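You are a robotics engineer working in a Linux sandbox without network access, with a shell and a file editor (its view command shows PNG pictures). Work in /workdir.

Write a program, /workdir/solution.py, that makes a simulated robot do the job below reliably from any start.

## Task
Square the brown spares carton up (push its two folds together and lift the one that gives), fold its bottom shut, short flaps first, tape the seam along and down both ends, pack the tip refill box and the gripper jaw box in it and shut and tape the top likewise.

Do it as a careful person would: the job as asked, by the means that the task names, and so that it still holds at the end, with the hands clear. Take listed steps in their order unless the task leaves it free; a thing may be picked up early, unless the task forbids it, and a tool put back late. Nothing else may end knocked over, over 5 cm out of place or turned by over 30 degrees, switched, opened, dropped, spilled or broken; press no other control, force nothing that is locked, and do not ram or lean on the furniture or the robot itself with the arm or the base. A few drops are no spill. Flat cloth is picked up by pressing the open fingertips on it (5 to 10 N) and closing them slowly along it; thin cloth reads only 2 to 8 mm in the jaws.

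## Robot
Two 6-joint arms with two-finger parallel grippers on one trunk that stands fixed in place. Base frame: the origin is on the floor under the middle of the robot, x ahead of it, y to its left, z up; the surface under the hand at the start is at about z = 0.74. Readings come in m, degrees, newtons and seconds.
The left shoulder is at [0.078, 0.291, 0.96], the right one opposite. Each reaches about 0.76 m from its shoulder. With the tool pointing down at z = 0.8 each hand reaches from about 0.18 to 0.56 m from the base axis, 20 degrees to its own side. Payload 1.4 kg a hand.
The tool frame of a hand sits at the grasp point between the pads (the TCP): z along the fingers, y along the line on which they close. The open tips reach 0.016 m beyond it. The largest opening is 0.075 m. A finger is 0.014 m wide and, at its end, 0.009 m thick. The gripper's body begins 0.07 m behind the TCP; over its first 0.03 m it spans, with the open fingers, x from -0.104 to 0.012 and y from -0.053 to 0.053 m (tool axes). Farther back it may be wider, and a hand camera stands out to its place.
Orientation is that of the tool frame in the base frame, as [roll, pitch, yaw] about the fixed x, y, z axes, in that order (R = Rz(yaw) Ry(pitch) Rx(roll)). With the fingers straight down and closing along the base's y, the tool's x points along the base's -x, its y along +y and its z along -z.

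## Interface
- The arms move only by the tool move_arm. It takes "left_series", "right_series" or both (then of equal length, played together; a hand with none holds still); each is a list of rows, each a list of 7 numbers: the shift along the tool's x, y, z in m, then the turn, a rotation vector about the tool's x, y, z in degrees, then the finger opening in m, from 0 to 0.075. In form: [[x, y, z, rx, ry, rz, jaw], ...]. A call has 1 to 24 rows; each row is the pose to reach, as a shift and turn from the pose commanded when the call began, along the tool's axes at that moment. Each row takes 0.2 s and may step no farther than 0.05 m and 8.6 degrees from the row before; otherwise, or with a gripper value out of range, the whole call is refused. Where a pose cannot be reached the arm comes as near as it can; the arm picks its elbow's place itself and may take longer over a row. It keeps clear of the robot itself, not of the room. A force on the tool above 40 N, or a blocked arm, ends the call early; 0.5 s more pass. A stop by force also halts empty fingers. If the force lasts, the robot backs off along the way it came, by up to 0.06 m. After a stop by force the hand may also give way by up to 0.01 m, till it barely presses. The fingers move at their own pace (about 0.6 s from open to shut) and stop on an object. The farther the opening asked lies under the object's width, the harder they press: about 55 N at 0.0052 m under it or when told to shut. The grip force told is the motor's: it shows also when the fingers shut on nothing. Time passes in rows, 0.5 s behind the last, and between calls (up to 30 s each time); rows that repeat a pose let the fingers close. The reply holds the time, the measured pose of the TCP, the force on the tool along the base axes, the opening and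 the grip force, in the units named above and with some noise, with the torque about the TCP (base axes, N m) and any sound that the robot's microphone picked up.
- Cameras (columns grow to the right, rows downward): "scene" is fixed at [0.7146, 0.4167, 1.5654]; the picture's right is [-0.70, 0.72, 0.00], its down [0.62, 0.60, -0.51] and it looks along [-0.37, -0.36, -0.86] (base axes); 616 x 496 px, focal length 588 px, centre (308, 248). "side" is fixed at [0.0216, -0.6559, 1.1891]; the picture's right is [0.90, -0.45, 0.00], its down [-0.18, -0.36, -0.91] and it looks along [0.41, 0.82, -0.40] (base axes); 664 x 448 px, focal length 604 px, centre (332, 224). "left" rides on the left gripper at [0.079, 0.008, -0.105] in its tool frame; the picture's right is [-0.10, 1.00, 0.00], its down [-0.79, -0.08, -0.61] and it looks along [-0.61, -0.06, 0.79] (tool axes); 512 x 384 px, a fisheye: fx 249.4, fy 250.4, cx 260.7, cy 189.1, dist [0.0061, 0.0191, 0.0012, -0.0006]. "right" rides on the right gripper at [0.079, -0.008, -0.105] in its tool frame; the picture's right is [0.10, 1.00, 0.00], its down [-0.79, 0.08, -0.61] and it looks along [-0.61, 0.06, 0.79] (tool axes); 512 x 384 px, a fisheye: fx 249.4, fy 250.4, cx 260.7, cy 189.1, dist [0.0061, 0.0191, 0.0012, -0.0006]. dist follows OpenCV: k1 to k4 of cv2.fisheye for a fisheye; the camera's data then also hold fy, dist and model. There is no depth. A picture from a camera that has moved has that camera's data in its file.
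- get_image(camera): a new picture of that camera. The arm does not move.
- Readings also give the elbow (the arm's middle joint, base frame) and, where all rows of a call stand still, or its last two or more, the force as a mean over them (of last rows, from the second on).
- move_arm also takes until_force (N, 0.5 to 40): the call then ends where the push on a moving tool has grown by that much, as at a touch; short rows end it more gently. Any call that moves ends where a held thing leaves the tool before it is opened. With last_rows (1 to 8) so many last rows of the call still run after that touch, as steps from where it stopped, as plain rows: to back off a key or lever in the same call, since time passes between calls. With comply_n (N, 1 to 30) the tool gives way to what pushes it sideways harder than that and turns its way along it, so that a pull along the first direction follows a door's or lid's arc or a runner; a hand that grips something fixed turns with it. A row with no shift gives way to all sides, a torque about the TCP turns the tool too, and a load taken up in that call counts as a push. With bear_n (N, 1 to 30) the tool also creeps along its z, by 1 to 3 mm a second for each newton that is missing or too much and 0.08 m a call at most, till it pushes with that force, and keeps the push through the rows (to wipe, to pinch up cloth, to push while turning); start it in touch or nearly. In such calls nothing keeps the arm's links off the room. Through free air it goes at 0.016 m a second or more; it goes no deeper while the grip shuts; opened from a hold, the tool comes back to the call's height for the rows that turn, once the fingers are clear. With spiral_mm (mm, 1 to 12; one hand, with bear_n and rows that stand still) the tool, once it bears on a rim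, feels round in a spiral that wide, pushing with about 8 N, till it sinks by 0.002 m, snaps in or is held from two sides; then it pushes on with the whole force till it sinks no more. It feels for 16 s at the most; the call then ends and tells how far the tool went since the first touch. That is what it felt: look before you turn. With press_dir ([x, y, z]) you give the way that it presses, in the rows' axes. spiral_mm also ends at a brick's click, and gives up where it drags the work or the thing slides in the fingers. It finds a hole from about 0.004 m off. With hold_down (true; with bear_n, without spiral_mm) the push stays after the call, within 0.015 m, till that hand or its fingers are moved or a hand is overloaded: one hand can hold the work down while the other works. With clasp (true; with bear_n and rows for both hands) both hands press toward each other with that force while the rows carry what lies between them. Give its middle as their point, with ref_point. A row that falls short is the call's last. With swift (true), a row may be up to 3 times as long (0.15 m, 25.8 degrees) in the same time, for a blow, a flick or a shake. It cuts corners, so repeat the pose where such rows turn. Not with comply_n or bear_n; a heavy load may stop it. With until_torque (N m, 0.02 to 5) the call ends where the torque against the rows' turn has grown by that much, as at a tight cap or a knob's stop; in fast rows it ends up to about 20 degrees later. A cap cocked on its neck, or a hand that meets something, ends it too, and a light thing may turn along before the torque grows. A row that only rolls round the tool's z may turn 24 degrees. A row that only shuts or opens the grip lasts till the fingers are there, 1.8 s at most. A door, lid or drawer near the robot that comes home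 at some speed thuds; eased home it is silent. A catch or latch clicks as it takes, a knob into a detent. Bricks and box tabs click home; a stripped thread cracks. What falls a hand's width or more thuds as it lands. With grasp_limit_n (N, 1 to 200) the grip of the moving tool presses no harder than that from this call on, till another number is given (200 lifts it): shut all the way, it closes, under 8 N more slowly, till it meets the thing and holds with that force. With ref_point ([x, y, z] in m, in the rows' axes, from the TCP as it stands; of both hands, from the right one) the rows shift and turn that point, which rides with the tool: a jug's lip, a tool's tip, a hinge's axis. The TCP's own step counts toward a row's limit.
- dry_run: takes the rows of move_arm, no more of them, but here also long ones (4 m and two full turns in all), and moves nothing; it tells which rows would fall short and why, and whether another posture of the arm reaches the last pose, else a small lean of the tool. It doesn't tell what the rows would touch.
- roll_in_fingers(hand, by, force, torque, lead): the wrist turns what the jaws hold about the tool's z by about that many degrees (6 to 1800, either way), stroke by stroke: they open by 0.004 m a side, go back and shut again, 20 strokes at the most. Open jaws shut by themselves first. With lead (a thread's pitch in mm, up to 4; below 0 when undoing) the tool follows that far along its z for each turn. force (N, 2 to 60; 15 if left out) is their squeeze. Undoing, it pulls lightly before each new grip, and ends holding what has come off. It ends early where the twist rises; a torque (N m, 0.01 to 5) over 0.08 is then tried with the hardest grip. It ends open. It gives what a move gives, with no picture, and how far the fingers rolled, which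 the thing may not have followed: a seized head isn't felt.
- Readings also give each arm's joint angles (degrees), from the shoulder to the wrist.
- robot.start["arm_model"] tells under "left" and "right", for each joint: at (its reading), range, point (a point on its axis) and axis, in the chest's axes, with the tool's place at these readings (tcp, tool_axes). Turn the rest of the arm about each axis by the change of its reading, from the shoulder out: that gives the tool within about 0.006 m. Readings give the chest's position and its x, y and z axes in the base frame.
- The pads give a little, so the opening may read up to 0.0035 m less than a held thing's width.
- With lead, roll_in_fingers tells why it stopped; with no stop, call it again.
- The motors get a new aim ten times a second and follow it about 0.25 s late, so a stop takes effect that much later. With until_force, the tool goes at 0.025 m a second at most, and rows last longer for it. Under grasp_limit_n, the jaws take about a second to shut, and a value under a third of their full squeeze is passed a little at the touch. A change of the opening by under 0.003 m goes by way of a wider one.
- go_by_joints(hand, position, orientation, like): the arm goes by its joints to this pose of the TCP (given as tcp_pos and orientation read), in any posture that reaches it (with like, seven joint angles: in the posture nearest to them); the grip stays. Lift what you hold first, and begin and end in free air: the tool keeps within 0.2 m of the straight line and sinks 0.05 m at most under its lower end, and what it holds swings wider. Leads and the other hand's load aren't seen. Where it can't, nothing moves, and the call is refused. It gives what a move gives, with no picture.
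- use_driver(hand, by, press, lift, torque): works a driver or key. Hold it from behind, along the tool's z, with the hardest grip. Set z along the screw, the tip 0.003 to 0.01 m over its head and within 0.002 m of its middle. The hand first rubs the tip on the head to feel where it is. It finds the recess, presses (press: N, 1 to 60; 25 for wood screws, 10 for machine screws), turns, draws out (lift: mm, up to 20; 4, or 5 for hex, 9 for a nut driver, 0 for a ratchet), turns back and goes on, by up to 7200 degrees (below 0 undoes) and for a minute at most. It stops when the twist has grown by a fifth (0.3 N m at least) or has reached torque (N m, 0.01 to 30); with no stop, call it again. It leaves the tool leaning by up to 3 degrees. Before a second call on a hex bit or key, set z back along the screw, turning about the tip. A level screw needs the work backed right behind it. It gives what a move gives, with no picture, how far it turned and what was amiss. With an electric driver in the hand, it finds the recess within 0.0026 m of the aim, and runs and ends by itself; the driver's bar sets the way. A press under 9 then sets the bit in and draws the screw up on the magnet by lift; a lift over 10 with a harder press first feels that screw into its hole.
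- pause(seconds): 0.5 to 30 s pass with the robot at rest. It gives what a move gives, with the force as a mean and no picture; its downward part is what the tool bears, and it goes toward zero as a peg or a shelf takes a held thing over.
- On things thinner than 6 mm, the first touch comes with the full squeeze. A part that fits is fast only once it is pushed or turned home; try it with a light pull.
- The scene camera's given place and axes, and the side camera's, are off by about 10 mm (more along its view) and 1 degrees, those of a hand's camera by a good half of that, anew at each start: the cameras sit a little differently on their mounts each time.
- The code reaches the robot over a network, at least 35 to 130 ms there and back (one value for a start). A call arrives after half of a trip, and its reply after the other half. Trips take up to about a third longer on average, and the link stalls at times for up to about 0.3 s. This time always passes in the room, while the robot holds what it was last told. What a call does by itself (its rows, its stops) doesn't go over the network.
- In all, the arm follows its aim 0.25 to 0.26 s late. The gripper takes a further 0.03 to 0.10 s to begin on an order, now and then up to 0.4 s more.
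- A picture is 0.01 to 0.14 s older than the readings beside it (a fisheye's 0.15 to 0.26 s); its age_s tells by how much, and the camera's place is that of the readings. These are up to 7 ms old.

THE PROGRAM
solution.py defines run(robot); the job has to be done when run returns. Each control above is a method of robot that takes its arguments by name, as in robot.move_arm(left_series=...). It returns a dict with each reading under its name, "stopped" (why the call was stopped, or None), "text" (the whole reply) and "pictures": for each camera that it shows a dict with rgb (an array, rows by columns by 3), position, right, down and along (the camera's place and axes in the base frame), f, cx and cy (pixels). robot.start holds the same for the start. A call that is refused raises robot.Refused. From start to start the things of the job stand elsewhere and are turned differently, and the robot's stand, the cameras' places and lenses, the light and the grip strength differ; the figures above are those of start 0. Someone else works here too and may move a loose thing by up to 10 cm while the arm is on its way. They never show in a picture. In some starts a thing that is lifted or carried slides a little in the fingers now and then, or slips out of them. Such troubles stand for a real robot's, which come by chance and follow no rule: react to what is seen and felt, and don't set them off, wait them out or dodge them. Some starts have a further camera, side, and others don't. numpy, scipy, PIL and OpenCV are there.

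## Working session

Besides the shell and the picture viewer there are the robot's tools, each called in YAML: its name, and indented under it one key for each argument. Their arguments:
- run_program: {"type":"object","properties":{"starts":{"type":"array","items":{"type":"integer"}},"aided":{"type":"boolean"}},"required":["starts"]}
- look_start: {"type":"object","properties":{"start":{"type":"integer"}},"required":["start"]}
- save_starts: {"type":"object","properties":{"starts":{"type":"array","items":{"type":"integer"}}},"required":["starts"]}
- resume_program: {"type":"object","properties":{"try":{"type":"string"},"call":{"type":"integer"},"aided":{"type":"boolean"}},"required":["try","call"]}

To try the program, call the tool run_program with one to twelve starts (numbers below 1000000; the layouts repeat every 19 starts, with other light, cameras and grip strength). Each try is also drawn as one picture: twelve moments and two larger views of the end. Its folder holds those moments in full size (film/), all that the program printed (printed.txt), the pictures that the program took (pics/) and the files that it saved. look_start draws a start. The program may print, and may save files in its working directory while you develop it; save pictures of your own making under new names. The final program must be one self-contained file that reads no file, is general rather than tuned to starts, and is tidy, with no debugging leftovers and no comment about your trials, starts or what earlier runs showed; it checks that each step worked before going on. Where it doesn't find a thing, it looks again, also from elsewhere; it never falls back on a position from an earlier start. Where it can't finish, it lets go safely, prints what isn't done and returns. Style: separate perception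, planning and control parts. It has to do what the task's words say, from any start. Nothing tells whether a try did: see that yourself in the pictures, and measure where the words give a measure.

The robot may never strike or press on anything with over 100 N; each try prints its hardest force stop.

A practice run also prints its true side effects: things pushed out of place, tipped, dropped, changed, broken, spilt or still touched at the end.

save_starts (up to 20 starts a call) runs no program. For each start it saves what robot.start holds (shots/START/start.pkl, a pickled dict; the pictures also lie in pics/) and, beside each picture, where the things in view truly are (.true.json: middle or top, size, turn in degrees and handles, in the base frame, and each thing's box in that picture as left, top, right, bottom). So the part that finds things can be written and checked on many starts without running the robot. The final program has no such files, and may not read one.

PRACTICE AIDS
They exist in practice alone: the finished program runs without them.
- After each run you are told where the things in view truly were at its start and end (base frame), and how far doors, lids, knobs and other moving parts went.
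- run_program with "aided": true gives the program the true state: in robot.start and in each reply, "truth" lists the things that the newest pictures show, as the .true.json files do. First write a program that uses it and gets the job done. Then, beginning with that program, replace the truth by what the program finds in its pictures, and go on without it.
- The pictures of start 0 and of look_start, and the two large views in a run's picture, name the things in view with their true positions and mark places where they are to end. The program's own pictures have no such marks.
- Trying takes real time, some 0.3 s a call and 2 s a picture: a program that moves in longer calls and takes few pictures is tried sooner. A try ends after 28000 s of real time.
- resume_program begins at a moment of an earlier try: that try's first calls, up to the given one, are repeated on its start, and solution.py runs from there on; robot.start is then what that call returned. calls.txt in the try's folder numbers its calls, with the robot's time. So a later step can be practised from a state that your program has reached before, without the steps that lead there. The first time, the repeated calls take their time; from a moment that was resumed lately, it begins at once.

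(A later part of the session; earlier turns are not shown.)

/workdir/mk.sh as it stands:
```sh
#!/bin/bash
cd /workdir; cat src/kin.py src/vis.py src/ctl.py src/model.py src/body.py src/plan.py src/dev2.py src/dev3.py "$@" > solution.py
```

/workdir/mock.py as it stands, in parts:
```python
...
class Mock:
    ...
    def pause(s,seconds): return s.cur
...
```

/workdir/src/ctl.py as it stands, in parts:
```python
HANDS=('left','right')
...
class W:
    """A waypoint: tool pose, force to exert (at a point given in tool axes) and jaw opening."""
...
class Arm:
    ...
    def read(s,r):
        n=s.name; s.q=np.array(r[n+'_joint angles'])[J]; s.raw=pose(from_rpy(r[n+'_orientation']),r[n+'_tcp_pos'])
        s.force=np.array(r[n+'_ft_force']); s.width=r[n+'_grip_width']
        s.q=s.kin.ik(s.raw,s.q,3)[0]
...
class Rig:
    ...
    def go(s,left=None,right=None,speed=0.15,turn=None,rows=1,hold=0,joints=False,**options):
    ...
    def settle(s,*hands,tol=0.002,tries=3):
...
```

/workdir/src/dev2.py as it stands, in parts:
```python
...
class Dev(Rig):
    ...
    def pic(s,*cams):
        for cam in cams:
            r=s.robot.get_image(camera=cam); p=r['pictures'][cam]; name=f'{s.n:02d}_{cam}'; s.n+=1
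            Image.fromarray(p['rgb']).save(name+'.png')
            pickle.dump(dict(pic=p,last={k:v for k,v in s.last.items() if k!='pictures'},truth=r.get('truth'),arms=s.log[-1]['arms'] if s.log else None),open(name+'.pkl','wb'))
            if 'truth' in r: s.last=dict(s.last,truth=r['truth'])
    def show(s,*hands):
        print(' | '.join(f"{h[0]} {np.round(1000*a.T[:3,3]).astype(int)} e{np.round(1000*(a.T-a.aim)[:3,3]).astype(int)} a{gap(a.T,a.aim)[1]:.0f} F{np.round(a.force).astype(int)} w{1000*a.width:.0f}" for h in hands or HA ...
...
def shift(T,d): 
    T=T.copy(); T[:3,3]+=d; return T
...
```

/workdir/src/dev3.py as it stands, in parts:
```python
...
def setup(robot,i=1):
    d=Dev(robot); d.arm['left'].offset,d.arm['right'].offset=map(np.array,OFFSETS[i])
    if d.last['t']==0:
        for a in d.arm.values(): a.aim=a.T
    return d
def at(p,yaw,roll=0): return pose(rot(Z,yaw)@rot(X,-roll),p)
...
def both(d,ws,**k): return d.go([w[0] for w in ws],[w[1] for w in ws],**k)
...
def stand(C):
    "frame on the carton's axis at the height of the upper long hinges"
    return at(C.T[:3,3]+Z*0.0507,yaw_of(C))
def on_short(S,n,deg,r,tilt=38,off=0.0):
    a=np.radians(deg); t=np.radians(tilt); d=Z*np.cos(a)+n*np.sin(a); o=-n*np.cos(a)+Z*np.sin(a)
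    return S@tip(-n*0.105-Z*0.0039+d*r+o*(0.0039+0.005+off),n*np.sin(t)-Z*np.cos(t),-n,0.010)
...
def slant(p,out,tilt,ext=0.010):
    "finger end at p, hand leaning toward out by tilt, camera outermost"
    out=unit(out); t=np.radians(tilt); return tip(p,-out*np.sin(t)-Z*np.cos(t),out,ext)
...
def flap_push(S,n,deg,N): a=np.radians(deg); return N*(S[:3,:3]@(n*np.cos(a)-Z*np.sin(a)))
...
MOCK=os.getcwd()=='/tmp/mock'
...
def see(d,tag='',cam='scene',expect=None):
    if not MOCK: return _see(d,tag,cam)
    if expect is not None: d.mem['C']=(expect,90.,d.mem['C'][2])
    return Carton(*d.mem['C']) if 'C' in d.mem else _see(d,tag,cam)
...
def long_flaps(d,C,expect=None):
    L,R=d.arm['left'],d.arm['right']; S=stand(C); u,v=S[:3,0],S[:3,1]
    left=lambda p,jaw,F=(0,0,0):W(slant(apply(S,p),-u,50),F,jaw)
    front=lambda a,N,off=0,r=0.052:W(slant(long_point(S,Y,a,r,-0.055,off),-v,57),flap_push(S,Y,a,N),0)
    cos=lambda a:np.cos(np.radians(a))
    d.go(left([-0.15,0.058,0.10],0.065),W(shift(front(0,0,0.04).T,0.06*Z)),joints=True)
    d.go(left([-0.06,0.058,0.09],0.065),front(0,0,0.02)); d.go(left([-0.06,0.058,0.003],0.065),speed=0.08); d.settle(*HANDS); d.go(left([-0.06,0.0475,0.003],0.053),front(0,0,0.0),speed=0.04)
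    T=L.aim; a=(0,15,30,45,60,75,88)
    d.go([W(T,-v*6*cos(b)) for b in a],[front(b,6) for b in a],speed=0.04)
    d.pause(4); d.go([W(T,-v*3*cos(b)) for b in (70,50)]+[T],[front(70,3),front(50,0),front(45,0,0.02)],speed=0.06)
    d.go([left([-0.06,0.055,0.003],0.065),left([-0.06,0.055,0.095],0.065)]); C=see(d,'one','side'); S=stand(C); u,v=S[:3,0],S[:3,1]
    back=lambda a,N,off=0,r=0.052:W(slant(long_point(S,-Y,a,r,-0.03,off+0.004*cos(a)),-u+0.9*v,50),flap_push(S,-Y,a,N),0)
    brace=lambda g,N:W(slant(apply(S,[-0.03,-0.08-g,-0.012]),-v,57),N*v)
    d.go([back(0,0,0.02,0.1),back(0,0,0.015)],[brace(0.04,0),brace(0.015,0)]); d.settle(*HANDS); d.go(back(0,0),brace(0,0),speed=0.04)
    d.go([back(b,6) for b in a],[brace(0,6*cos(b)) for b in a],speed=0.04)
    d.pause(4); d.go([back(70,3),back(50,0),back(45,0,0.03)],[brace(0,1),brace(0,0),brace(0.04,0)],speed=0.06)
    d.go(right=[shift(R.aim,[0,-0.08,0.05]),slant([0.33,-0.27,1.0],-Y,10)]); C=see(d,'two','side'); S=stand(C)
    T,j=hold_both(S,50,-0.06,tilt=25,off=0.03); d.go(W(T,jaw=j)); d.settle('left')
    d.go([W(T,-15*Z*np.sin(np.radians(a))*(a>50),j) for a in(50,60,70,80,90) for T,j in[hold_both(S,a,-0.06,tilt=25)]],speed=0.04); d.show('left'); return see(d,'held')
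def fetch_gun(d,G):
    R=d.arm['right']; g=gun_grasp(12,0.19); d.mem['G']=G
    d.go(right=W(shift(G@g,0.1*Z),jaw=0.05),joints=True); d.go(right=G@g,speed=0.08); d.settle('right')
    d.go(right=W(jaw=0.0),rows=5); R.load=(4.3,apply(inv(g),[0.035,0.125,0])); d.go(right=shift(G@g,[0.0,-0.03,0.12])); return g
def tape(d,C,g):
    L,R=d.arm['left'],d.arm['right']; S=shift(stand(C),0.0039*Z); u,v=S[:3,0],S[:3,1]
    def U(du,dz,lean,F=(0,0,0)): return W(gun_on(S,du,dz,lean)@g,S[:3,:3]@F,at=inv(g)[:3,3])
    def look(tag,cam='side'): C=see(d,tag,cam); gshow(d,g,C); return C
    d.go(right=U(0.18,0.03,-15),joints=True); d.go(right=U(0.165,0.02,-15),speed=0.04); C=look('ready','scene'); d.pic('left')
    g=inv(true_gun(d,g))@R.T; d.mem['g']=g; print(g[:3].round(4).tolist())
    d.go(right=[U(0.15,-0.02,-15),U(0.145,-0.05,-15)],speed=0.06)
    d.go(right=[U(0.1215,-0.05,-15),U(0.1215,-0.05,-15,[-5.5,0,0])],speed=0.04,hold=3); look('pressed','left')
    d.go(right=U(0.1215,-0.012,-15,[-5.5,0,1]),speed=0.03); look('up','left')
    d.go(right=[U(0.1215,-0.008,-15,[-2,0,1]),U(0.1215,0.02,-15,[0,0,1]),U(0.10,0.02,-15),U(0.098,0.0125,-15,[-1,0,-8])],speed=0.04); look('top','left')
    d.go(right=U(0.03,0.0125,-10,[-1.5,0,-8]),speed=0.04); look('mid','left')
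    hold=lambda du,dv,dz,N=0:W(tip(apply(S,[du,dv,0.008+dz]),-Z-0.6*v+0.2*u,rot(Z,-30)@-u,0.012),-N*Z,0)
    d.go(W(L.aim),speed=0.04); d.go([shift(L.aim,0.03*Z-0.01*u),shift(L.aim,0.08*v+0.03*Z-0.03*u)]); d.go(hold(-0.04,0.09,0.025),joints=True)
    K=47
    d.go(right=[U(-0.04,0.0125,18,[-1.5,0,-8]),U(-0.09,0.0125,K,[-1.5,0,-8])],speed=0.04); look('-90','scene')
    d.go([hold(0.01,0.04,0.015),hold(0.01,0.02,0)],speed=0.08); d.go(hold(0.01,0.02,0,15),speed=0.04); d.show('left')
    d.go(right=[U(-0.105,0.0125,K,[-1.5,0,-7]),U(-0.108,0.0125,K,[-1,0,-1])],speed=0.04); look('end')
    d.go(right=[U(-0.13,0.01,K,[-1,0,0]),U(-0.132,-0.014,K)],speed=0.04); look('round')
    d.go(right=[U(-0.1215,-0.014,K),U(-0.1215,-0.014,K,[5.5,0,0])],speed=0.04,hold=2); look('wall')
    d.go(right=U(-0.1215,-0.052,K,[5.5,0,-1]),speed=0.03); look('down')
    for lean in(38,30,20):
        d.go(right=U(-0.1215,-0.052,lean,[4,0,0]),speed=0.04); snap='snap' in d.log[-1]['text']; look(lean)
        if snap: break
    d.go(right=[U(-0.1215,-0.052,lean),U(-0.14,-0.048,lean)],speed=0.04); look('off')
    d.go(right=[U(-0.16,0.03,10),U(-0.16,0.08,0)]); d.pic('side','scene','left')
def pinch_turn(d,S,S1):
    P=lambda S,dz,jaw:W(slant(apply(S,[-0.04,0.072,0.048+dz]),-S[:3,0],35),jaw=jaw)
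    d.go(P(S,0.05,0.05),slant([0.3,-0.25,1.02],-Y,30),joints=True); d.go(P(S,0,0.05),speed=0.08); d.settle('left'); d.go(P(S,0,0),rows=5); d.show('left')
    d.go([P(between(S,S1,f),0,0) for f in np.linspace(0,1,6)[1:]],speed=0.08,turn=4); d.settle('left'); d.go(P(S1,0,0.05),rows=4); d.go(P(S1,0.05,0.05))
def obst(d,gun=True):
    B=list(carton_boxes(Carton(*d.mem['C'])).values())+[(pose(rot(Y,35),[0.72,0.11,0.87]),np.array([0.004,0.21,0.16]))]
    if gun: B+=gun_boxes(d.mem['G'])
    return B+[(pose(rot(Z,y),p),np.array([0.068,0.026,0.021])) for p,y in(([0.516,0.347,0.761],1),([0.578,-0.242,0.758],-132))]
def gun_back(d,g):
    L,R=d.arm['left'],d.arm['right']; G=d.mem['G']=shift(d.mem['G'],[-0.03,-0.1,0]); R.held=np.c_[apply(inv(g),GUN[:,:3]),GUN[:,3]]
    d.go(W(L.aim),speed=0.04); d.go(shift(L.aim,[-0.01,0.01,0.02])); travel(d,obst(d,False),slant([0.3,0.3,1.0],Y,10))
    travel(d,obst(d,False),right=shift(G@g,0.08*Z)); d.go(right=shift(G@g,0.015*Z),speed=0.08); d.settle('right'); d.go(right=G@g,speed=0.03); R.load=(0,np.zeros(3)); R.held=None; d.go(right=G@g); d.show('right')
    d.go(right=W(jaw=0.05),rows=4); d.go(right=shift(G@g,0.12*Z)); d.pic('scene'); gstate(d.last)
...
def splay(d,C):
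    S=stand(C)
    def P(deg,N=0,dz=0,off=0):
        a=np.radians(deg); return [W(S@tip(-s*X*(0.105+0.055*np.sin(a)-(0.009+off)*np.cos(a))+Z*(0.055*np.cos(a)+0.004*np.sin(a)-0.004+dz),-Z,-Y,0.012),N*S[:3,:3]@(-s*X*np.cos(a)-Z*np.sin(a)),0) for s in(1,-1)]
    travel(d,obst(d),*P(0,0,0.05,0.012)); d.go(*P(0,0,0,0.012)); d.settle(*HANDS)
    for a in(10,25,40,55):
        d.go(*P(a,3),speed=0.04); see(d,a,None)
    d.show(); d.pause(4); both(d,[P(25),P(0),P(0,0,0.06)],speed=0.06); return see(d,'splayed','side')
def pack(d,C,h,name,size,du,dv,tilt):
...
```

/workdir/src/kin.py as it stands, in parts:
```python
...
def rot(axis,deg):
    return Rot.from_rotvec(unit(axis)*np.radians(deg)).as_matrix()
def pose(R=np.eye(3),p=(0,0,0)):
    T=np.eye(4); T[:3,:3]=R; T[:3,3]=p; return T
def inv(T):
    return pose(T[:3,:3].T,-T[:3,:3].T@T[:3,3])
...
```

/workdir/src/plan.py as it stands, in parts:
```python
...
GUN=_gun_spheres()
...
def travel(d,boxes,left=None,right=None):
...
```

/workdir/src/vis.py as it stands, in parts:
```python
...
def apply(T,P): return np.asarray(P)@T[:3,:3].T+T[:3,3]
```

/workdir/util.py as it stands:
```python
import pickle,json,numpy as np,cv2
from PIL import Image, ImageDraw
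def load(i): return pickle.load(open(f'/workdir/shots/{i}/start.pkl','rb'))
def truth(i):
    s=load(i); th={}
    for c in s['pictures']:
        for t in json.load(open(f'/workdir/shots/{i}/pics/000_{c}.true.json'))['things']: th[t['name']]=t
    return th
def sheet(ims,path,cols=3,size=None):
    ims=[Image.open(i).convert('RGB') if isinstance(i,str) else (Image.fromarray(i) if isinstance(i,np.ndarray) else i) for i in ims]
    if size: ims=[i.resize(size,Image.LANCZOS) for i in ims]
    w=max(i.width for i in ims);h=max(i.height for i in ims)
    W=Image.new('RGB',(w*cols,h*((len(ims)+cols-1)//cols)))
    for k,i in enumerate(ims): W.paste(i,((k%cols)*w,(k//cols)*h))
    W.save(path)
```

View /workdir/tmp/a.png

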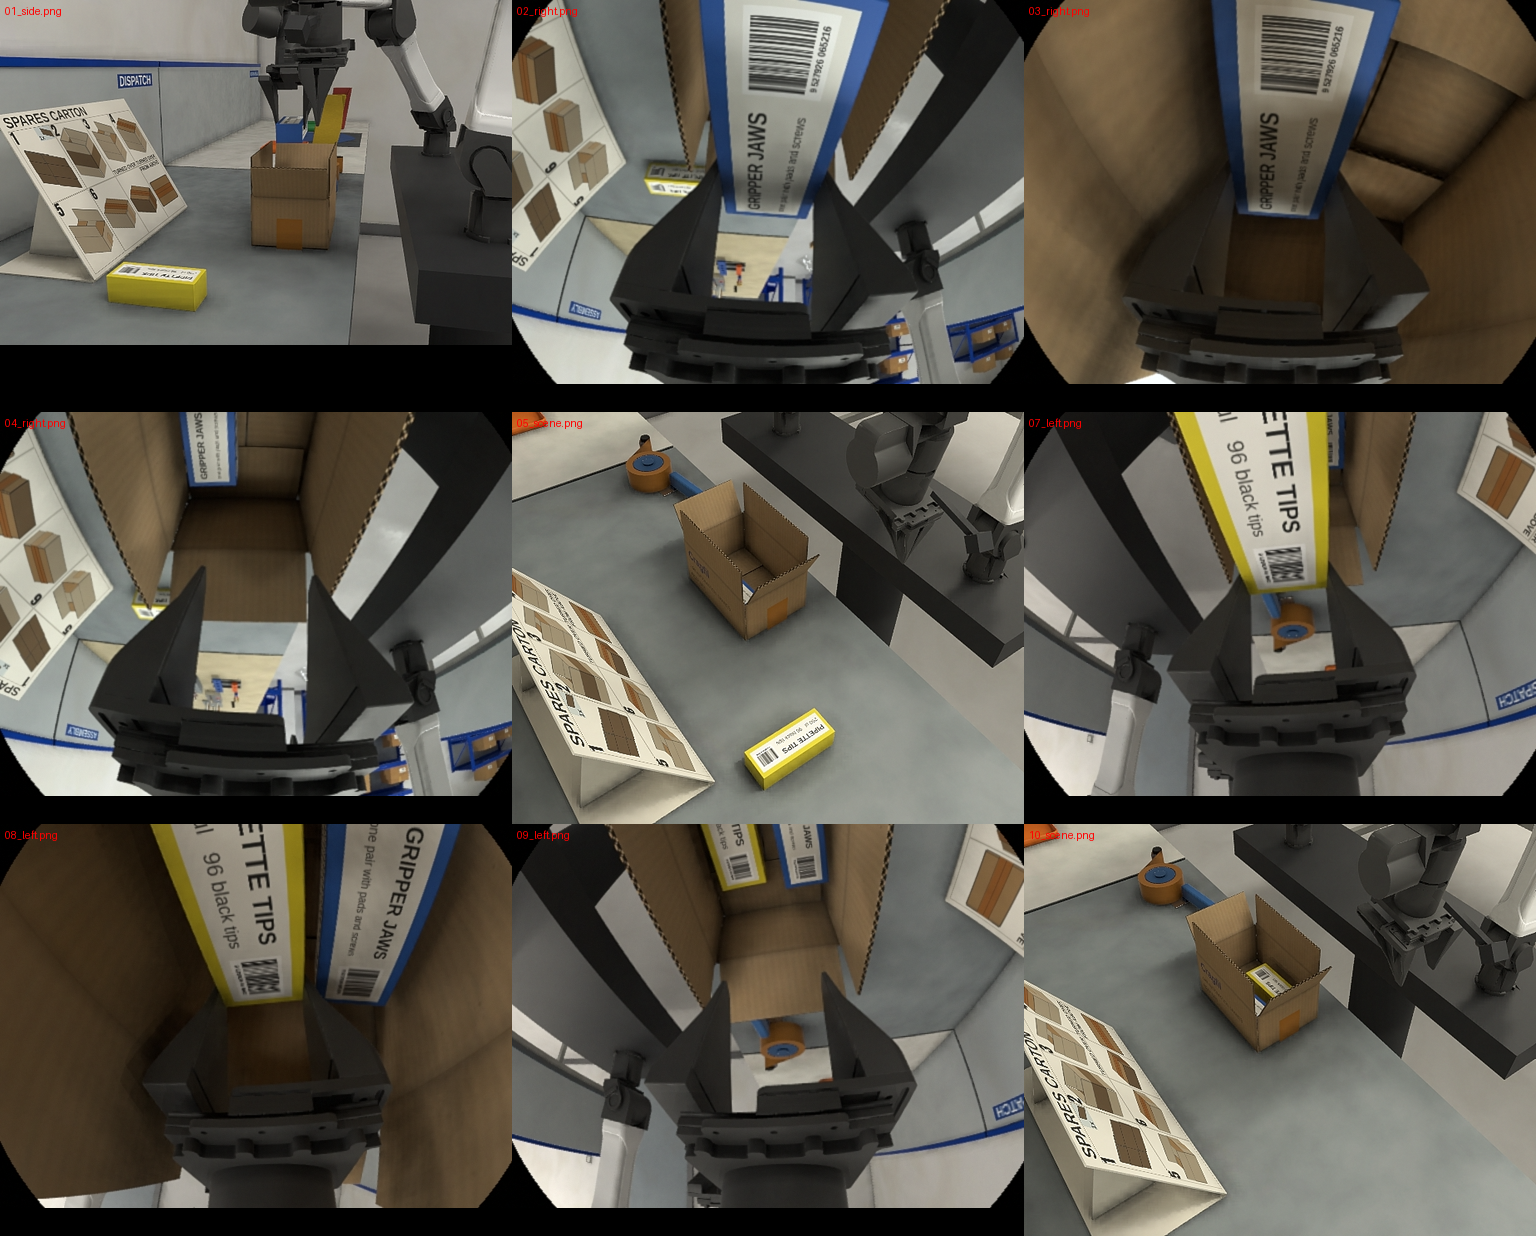

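```bash
cd /workdir
cat exp13.py; python3 - <<'E'
s=open('/workdir/src/dev3.py').read()
s=s.replace("return B+[(pose(rot(Z,y),p)","return B if d.mem.get('packed') else B+[(pose(rot(Z,y),p)")
s=s.replace("d.go(P(S,0.05,0.05),slant([0.3,-0.25,1.02],-Y,30),joints=True)","travel(d,obst(d),P(S,0.05,0.05),slant([0.3,-0.25,1.02],-Y,30))")
s=s.replace("d.go(left([-0.15,0.058,0.10],0.065),W(shift(front(0,0,0.04).T,0.06*Z)),joints=True)","travel(d,obst(d),left([-0.06,0.058,0.10],0.065),W(shift(front(0,0,0.04).T,0.02*Z),jaw=0))")
s=s.replace("d.go(right=W(shift(G@g,0.1*Z),jaw=0.05),joints=True)","travel(d,obst(d),right=W(shift(G@g,0.06*Z),jaw=0.05))")
s=s.replace("d.go(right=shift(G@g,[0.0,-0.03,0.12])); return g","d.go(right=shift(G@g,[0.0,0,0.08])); R.held=np.c_[apply(inv(g),GUN[:,:3]),GUN[:,3]]; return g")
s=s.replace("d.go(right=U(0.18,0.03,-15),joints=True); d.go(right=U(0.165,0.02,-15),speed=0.04)","travel(d,obst(d,False),right=U(0.16,0.03,-15)); d.go(right=U(0.16,0.02,-15),speed=0.04)")
s=s.replace("""    d.go(right=[U(-0.16,0.03,10),U(-0.16,0.08,0)]); d.pic('side','scene','left')\n""","    return g\n")
s=s.replace("G=d.mem['G']=shift(d.mem['G'],[-0.03,-0.1,0]);","G=d.mem['G'];")
s+='''def short_flaps(d,C,limits=(165,165),start=0):
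    S=stand(C)
    def P(deg,N=0,off=0):
        out=[]
        for n,top in zip((X,-X),limits):
            a=min(deg,top); out.append(W(on_short(S,n,a,0.058-0.006*a/150,np.interp(a,(-30,0,90,150),(60,55,40,20)),off),flap_push(S,n,a,N),jaw=0))
        return out
    travel(d,obst(d),*P(start,0,0.03)); d.settle(*HANDS); d.go(*P(start),speed=0.05)
    both(d,[P(a,2) for a in range(start+15,150,15)]+[P(150,2),P(160,3),P(165,5)],speed=0.05); d.show(); see(d,'over','side'); d.pause(5)
    both(d,[P(a) for a in(120,90,70)]+[P(70,0,0.03)],speed=0.08); return see(d,'rest')
'''
open('/workdir/src/dev3.py','w').write(s)
E
cat > exp30.py <<'E'
RESUME='045_start1'
def run(robot):
    d=setup(robot); L,R=d.arm['left'],d.arm['right']; d.mem['packed']=True; C=see(d,'now',None)
    C=short_flaps(d,C,(140,165),-26); S=stand(C)
    if MOCK: d.mem['C'][2].update({('top','left'):90,('top','right'):90})
    pinch_turn(d,S,at([0.42,-0.025,S[2,3]],-34)); C=see(d,'turned',expect=at([0.42,-0.025,0.7946],-32,-90))
    C=long_flaps(d,C)
    if MOCK: d.mem['C'][2].update({('top','front'):90,('top','back'):90})
    g=fetch_gun(d,pose(rot(Z,0),np.array([0.347,-0.421,0.769])+[-0.031,-0.147,0])); g=tape(d,C,g); gun_back(d,g); d.pic('side')
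E
tail -1 runs/045_start1/calls.txt; ./mk.sh exp30.py; python3 mock.py 1 045_start1 | grep -v ' gun \|heard\|^l ' | cut -c1-100
```

```text
RESUME='024_start1'
def run(robot):
    d=setup(robot); L,R=d.arm['left'],d.arm['right']
    C=see(d,'stand',None); S=stand(C)
    P=lambda deg,off=0:[W(on_short(S,n,deg,0.058-0.006*deg/150,np.interp(deg,(0,90,150),(55,40,25)),off),jaw=0) for n in(X,-X)]
    d.go(*clasp(at(C.T[:3,3]+0.03*Z,yaw_of(C)),0.08,0,0,45),joints=True); d.go(*P(0,0.07),joints=True); d.go(*P(0,0.02)); d.settle(*HANDS)
    both(d,[P(a) for a in range(0,91,15)],speed=0.06); d.show(); see(d,'at90','side')
    both(d,[P(a) for a in range(105,136,15)],speed=0.05); d.show(); see(d,'at135',None)
    both(d,[P(150)],speed=0.05); d.show(); see(d,'at150'); d.pause(10)
    both(d,[P(a) for a in (120,90,60)],speed=0.1); see(d,'rest',None)
    Q=lambda deg,off=0,r=0.058:[W(on_long(S,n,deg,r-0.006*deg/90,du,ln,50,off)) for n,du,ln in((Y,-0.02,20),(-Y,0.02,5))]
    both(d,[[W(shift(w.T,0.06*Z)) for w in P(60)],Q(0,0.02,0.11),Q(0,0.015)]); see(d,'ready',None)
    for a in(10,20,35,55,75,90):
        both(d,[Q(a)],speed=0.04); d.show(); see(d,a,'side' if a in(35,90) else None)
295 547.4 s get_image
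resume 547.2 547.2
route left 0.0 3
route right 0.0 3
[[0.1105, -0.9936, 0.0235, 0.0044], [-0.9719, -0.113, -0.2066, 0.1899], [0.2079, 0.0, -0.9781, -0.00
route right 0.0 3
r [ 317 -376  759] e[-3  2 -7] a2 F[1 1 1] w0
mock ok 88 696.6000000000004
```

resume_program:
  try: "runs/045_start1"
  call: 295
  aided: true

```text
start 1: the program ran to its end; ended at 741 s after 107 calls; force stops 0; side effects: none; picture: runs/046_start1/film.png
truly, at the start (base frame, m): brown spares carton middle [0.455, 0.088, 0.742], turned -106.0 degrees; tip refill box middle [0.516, 0.347, 0.761], turned 1.0 degrees; brown spares carton inside top [0.412, 0.1, 0.813], turned -106.0 degrees; gripper jaw box middle [0.578, -0.242, 0.758], turned -132.0 degrees; blue tape gun middle [0.38, -0.329, 0.769], turned -82.0 degrees; brown spares carton right wall middle [0.407, -0.081, 0.744], turned to 2.0 degrees (shut 90.0, open 0.0); brown spares carton right bottom flap middle [0.328, -0.058, 0.744], turned to -0.0 degrees (shut 90.0, open 0.0); brown spares carton right top flap middle [0.486, -0.103, 0.744], turned to -0.0 degrees (shut 90.0, open 0.0); brown spares carton back wall middle [0.417, -0.047, 0.751], turned to 178.0 degrees (shut 90.0, open 0.0); brown spares carton back bottom flap middle [0.334, -0.023, 0.751], turned to 0.0 degrees (shut 90.0, open 0.0); brown spares carton left bottom flap middle [0.385, 0.144, 0.748], turned to 0.0 degrees (shut 90.0, open 0.0)
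truly, at the end (base frame, m): brown spares carton middle [0.465, 0.047, 0.792], turned -34.0 degrees; blue tape gun middle [0.351, -0.41, 0.769], turned -79.0 degrees; brown spares carton back wall middle [0.387, -0.074, 0.792], turned to 91.6 degrees (shut 90.0, open 0.0); brown spares carton left top flap middle [0.368, 0.027, 0.839], turned to 90.2 degrees (shut 90.0, open 0.0); brown spares carton back top flap middle [0.407, -0.044, 0.843], turned to 90.3 degrees (shut 90.0, open 0.0); brown spares carton left wall middle [0.338, 0.047, 0.792], turned to 88.4 degrees (shut 90.0, open 0.0); brown spares carton right top flap middle [0.485, -0.054, 0.835], turned to 95.9 degrees (shut 90.0, open 0.0); brown spares carton right wall middle [0.515, -0.074, 0.792], turned to 88.4 degrees (shut 90.0, open 0.0); brown spares carton front top flap middle [0.445, 0.018, 0.843], turned to 90.4 degrees (shut 90.0, open 0.0); brown spares carton front bottom flap middle [0.445, 0.018, 0.742], turned to 90.0 degrees (shut 90.0, open 0.0)
truly, parts that move: brown spares carton right wall turns from 90 (shut) to 0 (open) degrees: 2 at the start, 2 to 88.5 on the way, 88.4 at the end; brown spares carton right bottom flap turns from 90 (shut) to 0 (open) degrees: -0 at the start, -0 to 95.7 on the way, 89.7 at the end; brown spares carton right top flap turns from 90 (shut) to 0 (open) degrees: -0 at the start, -26.2 to 160.6 on the way, 95.9 at the end; brown spares carton back wall turns from 90 (shut) to 0 (open) degrees: 178 at the start, 91.5 to 178 on the way, 91.6 at the end; brown spares carton back bottom flap turns from 90 (shut) to 0 (open) degrees: 0 at the start, 0 to 90.2 on the way, 90 at the end; brown spares carton left bottom flap turns from 90 (shut) to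 0 (open) degrees: 0 at the start, 0 to 95.5 on the way, 89.7 at the end; brown spares carton left top flap turns from 90 (shut) to 0 (open) degrees: -26.8 at the start, -26.8 to 133.5 on the way, 90.2 at the end; brown spares carton left wall turns from 90 (shut) to 0 (open) degrees: 87.2 at the start, 87.2 to 88.5 on the way, 88.4 at the end
5], [0.2211, -0.0025, -0.9753, 0.007]]
['heard: rip']
pressed [426 -13 792] yaw-34 uz-0.00 v[0. 0. 1.] wall88 B:f90,r90,b90,l90 T:f90,r96,b91,l92
 gun [121  -3 -56] lean-16 side1 [113   0 -53] lean-17 side0 F [ 7.4  0.7 -4.6]
['heard: snap, rip, rip']
up [426 -13 792] yaw-34 uz-0.00 v[0. 0. 1.] wall88 B:f90,r90,b90,l90 T:f90,r96,b91,l92
 gun [119  -5 -18] lean-16 side1 [117   1 -13] lean-16 side0 F [ 5.   0.3 -4.8]
['heard: rip']
top [426 -13 792] yaw-34 uz-0.00 v[ 0. -0.  1.] wall88 B:f90,r90,b90,l90 T:f90,r96,b91,l92
 gun [102  -3   9] lean-15 side0 [99 -1 10] lean-16 side0 F [2.8 0.8 3.9]
['heard: rip']
mid [426 -13 792] yaw-34 uz-0.00 v[0. 0. 1.] wall88 B:f90,r90,b90,l90 T:f90,r96,b91,l93
 gun [34 -5 10] lean-9 side0 [26 -2 12] lean-11 side0 F [1.8 0.9 4. ]
['heard: rip, rip, rip']
['heard: rip, rip']
-90 [426 -13 792] yaw-34 uz-0.00 v[0. 0. 1.] wall88 B:f90,r90,b90,l90 T:f90,r96,b90,l92
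 gun [-77 -13  10] lean49 side1 [-95  -5   2] lean46 side1 F [ 1.1 -1.2  2.7]
l [450   4 858] e[ 2  0 -7] a1 F[ 2 -1 12] w0
end [426 -13 792] yaw-34 uz-0.00 v[0. 0. 1.] wall88 B:f90,r90,b90,l90 T:f90,r96,b90,l92
 gun [-98 -11   9] lean48 side0 [-111   -1    9] lean46 side-0 F [ 2.  -1.2 -3.2]
round [426 -13 792] yaw-34 uz-0.00 v[0. 0. 1.] wall88 B:f90,r90,b90,l90 T:f90,r96,b90,l92
 gun [-124  -11  -18] lean47 side0 [-135   -2  -19] lean46 side0 F [ 1.1  0.3 -2.6]
['heard: rip']
wall [426 -13 792] yaw-34 uz-0.00 v[0. 0. 1.] wall88 B:f90,r90,b90,l90 T:f90,r96,b90,l91
 gun [-120   -4  -20] lean47 side-1 [-127    1  -20] lean46 side-1 F [-7.5  2.  -5.1]
['heard: rip']
down [426 -13 792] yaw-34 uz0.00 v[0. 0. 1.] wall88 B:f90,r90,b90,l90 T:f90,r96,b90,l91
 gun [-122    1  -52] lean47 side-2 [-128    4  -54] lean46 side-1 F [-5.9 -1.1 -1.1]
38 [426 -13 792] yaw-34 uz-0.00 v[ 0. -0.  1.] wall88 B:f90,r90,b90,l90 T:f90,r96,b90,l91
 gun [-123    1  -54] lean37 side-2 [-129    9  -48] lean37 side-2 F [-5.7  1.2 -3.8]
['heard: snap']
30 [426 -13 792] yaw-34 uz0.00 v[-0. -0.  1.] wall88 B:f90,r90,b90,l90 T:f90,r96,b90,l91
 gun [-123    0  -52] lean30 side-1 [-129    9  -45] lean30 side-2 F [-5.8  1.5 -4.6]
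off [426 -13 792] yaw-34 uz0.00 v[-0.  0.  1.] wall88 B:f90,r90,b90,l90 T:f90,r96,b90,l91
 gun [-131  -11  -54] lean30 side1 [-143    2  -47] lean29 side-1 F [ 0.5 -1.7 -3.3]
route right -0.003 3
r [ 320 -370  770] e[-7  3 -6] a2 F[ 0  0 -3] w22
 gun {'centre': [0.351, -0.41, 0.769], 'size': [0.307, 0.125, 0.058], 'yaw': -79.0, 'tilt': 0, 'handles': [[0.316, -0.322, 0.769]]} []
```

```bash
cd /workdir; head -24 runs/046_start1/printed.txt | cut -c1-200
```

```text
resume 547.2 546.7
now [377   4 793] yaw-90 uz-0.00 v[ 0. -0.  1.] wall87 B:f90,r90,b90,l90 T:f-0,r-26,b-1,l-27
l [377  72 816] e[0 0 2] a1 F[-2 -3  4] w0 | r [374 -85 803] e[-3 -2  1] a1 F[-2  6  6] w0
over [377   4 793] yaw-90 uz-0.00 v[ 0. -0.  1.] wall87 B:f90,r90,b90,l90 T:f-0,r160,b-1,l134
rest [377   4 793] yaw-90 uz-0.00 v[ 0. -0.  1.] wall87 B:f90,r90,b90,l90 T:f-0,r96,b-1,l80
route left 0.0 3
l [450  49 899] e[ 1  0 -1] a1 F[0 0 4] w2
turned [420 -17 793] yaw-33 uz-0.00 v[ 0. -0.  1.] wall87 B:f90,r90,b90,l90 T:f1,r96,b-1,l80
one [422 -18 792] yaw-34 uz-0.00 v[ 0. -0.  1.] wall87 B:f90,r90,b90,l90 T:f0,r96,b51,l85
two [427 -14 792] yaw-34 uz0.00 v[0. 0. 1.] wall88 B:f90,r90,b90,l90 T:f51,r96,b51,l88
l [370  28 856] e[-4  6 -4] a2 F[-1  1 18] w37
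held [426 -13 792] yaw-34 uz-0.00 v[0. 0. 1.] wall88 B:f90,r90,b90,l90 T:f90,r96,b90,l91
route right 0.0 3
ready [426 -13 792] yaw-34 uz-0.00 v[0. 0. 1.] wall88 B:f90,r90,b90,l90 T:f90,r96,b91,l92
 gun [139  12  23] lean-18 side-1 [155  -1  24] lean-15 side0 F [ 0.1 -0.8 -3.6]
[[0.1567, -0.9869, 0.0381, 0.0105], [-0.9626, -0.1612, -0.2178, 0.195], [0.2211, -0.0025, -0.9753, 0.007]]
['heard: rip']
pressed [426 -13 792] yaw-34 uz-0.00 v[0. 0. 1.] wall88 B:f90,r90,b90,l90 T:f90,r96,b91,l92
 gun [121  -3 -56] lean-16 side1 [113   0 -53] lean-17 side0 F [ 7.4  0.7 -4.6]
['heard: snap, rip, rip']
up [426 -13 792] yaw-34 uz-0.00 v[0. 0. 1.] wall88 B:f90,r90,b90,l90 T:f90,r96,b91,l92
 gun [119  -5 -18] lean-16 side1 [117   1 -13] lean-16 side0 F [ 5.   0.3 -4.8]
['heard: rip']
top [426 -13 792] yaw-34 uz-0.00 v[ 0. -0.  1.] wall88 B:f90,r90,b90,l90 T:f90,r96,b91,l92
```

```bash
cd /workdir; ls runs/046_start1/*.png | tail -3; python3 - <<'E'
from util import *
import glob
f=sorted(glob.glob('runs/046_start1/[0-9]*.png'))
a=Image.open(f[-1]);b=Image.open(f[-2]);c=Image.open([x for x in f if 'left' in x][2])
sheet([a,b.crop((120,60,420,280)).resize((660,484),Image.LANCZOS),c],'tmp/a.png',3)
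E
```

```text
runs/046_start1/20_scene.png
runs/046_start1/21_side.png
runs/046_start1/film.png
```

View /workdir/tmp/a.png

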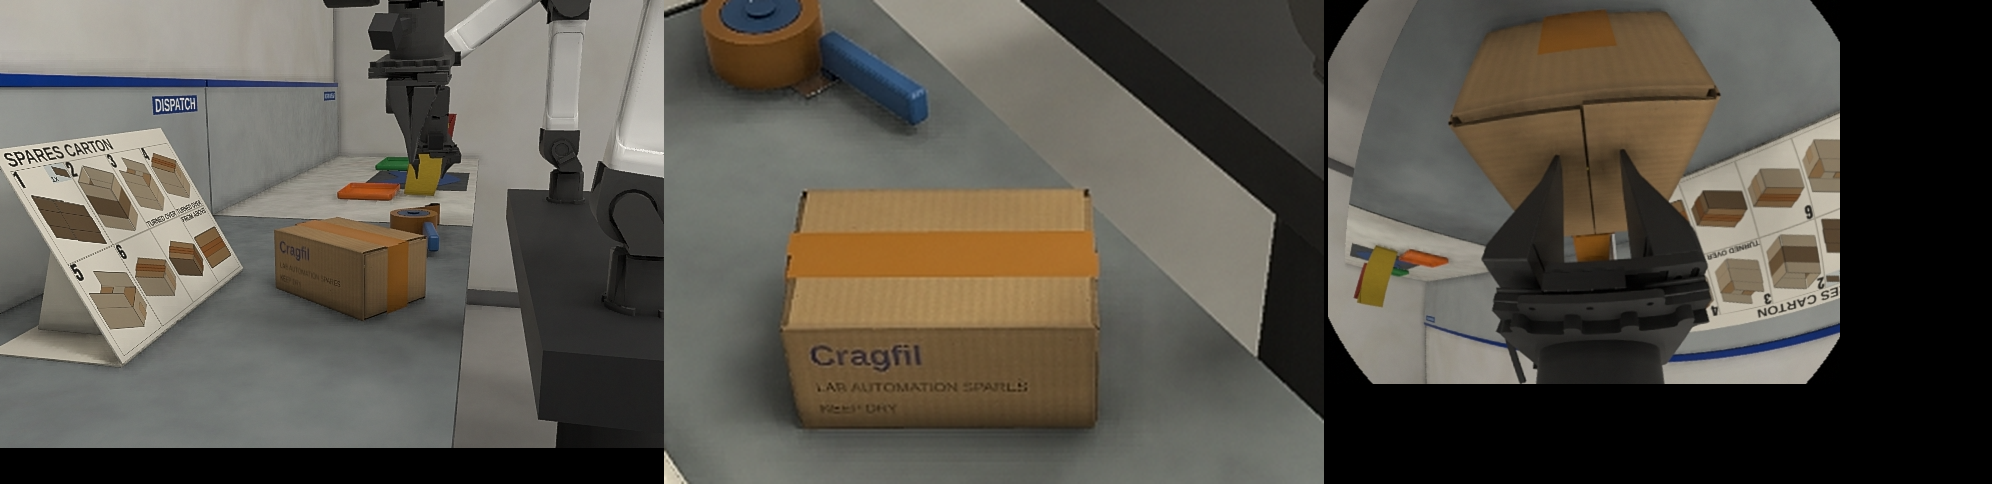

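```bash
cd /workdir; cat util.py; python3 - <<'E'
from util import *
import json,glob
ims=[]
for i in range(19):
    s=load(i); p=s['pictures']['scene']; t=truth(i)
    print(i,np.round(s['chest position'],3),np.round(p['position'],2),p['rgb'].shape[:2],round(p['f']),[round(v['centre'][2],3) for k,v in t.items() if k in('tip refill box','gripper jaw box','blue tape gun')],[v['size'] for k,v in t.items() if k in('tip refill box','gripper jaw box')],round(s['pictures']['left']['f']),np.round(s['left_tcp_pos'],2))
    ims.append(Image.fromarray(p['rgb']).resize((384,300),Image.LANCZOS))
sheet(ims,'tmp/a.png',5)
E
```

```text
import pickle,json,numpy as np,cv2
from PIL import Image, ImageDraw
def load(i): return pickle.load(open(f'/workdir/shots/{i}/start.pkl','rb'))
def truth(i):
    s=load(i); th={}
    for c in s['pictures']:
        for t in json.load(open(f'/workdir/shots/{i}/pics/000_{c}.true.json'))['things']: th[t['name']]=t
    return th
def sheet(ims,path,cols=3,size=None):
    ims=[Image.open(i).convert('RGB') if isinstance(i,str) else (Image.fromarray(i) if isinstance(i,np.ndarray) else i) for i in ims]
    if size: ims=[i.resize(size,Image.LANCZOS) for i in ims]
    w=max(i.width for i in ims);h=max(i.height for i in ims)
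    W=Image.new('RGB',(w*cols,h*((len(ims)+cols-1)//cols)))
    for k,i in enumerate(ims): W.paste(i,((k%cols)*w,(k//cols)*h))
    W.save(path)
0 [ 0.   -0.    0.96] [0.71 0.42 1.57] (496, 616) 588 [0.761, 0.758, 0.769] [[0.135, 0.052, 0.042], [0.125, 0.05, 0.036]] 249 [0.29 0.17 1.  ]
1 [-0.    0.    0.96] [0.77 0.65 1.51] (496, 616) 646 [0.761, 0.758, 0.769] [[0.135, 0.052, 0.042], [0.125, 0.05, 0.036]] 249 [0.23 0.5  0.98]
2 [-0.   -0.    0.96] [-0.13  0.43  1.56] (496, 616) 681 [0.761, 0.758, 0.769] [[0.135, 0.052, 0.042], [0.125, 0.05, 0.036]] 249 [0.29 0.42 0.95]
3 [0.   0.   0.96] [-0.04 -0.44  1.57] (496, 616) 665 [0.761, 0.758, 0.769] [[0.135, 0.052, 0.042], [0.125, 0.05, 0.036]] 249 [0.26 0.59 0.95]
4 [-0.   -0.    0.96] [-0.22 -0.75  1.79] (496, 616) 681 [0.761, 0.758, 0.769] [[0.135, 0.052, 0.042], [0.125, 0.05, 0.036]] 249 [0.28 0.57 0.95]
5 [-0.   -0.    0.96] [ 0.1  -1.03  1.53] (496, 616) 681 [0.761, 0.758] [[0.135, 0.052, 0.042], [0.125, 0.05, 0.036]] 249 [0.32 0.52 0.95]
6 [-0.    0.    0.96] [-0.3  -0.64  1.82] (496, 616) 681 [0.761, 0.758, 0.769] [[0.135, 0.052, 0.042], [0.125, 0.05, 0.036]] 249 [0.18 0.52 0.98]
7 [ 0.   -0.    0.96] [ 0.22 -0.48  1.61] (496, 616) 512 [0.761, 0.758, 0.769] [[0.135, 0.052, 0.042], [0.125, 0.05, 0.036]] 249 [0.33 0.34 0.98]
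8 [0.   0.   0.96] [0.55 0.75 1.54] (496, 616) 681 [0.761, 0.758, 0.769] [[0.135, 0.052, 0.042], [0.125, 0.05, 0.036]] 249 [0.34 0.5  0.95]
9 [0.   0.   0.96] [0.58 0.81 1.37] (496, 616) 681 [0.761, 0.758, 0.769] [[0.135, 0.052, 0.042], [0.125, 0.05, 0.036]] 249 [0.21 0.51 1.02]
10 [0.   0.   0.96] [0.62 0.55 1.47] (496, 616) 555 [0.761, 0.758, 0.769] [[0.135, 0.052, 0.042], [0.125, 0.05, 0.036]] 249 [0.3  0.14 1.01]
11 [0.   0.   0.96] [ 0.08 -0.42  1.67] (496, 616) 470 [0.761, 0.758, 0.769] [[0.135, 0.052, 0.042], [0.125, 0.05, 0.036]] 249 [0.25 0.48 1.02]
12 [0.   0.   0.96] [-0.27 -1.1   2.02] (496, 616) 681 [0.761, 0.758, 0.769] [[0.135, 0.052, 0.042], [0.125, 0.05, 0.036]] 249 [0.22 0.51 1.  ]
13 [0.   0.   0.96] [ 0.45 -0.56  1.64] (496, 616) 460 [0.761, 0.758, 0.769] [[0.135, 0.052, 0.042], [0.125, 0.05, 0.036]] 249 [0.31 0.11 0.95]
14 [-0.   -0.    0.96] [ 0.06 -0.39  1.61] (496, 616) 681 [0.761, 0.758, 0.769] [[0.135, 0.052, 0.042], [0.125, 0.05, 0.036]] 249 [0.37 0.27 0.95]
15 [-0.    0.    0.96] [0.55 0.94 1.83] (496, 616) 681 [0.761, 0.758, 0.769] [[0.135, 0.052, 0.042], [0.125, 0.05, 0.036]] 249 [0.33 0.51 0.95]
16 [0.   0.   0.96] [0.19 0.77 1.93] (496, 616) 681 [0.761, 0.758, 0.769] [[0.135, 0.052, 0.042], [0.125, 0.05, 0.036]] 249 [0.26 0.46 0.98]
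17 [0.   0.   0.96] [ 0.74 -0.64  1.46] (496, 616) 604 [0.761, 0.758, 0.769] [[0.135, 0.052, 0.042], [0.125, 0.05, 0.036]] 249 [0.36 0.16 0.95]
18 [-0.   -0.    0.96] [ 0.49 -0.7   1.52] (496, 616) 557 [0.761, 0.758, 0.769] [[0.135, 0.052, 0.042], [0.125, 0.05, 0.036]] 249 [0.35 0.18 0.95]
```

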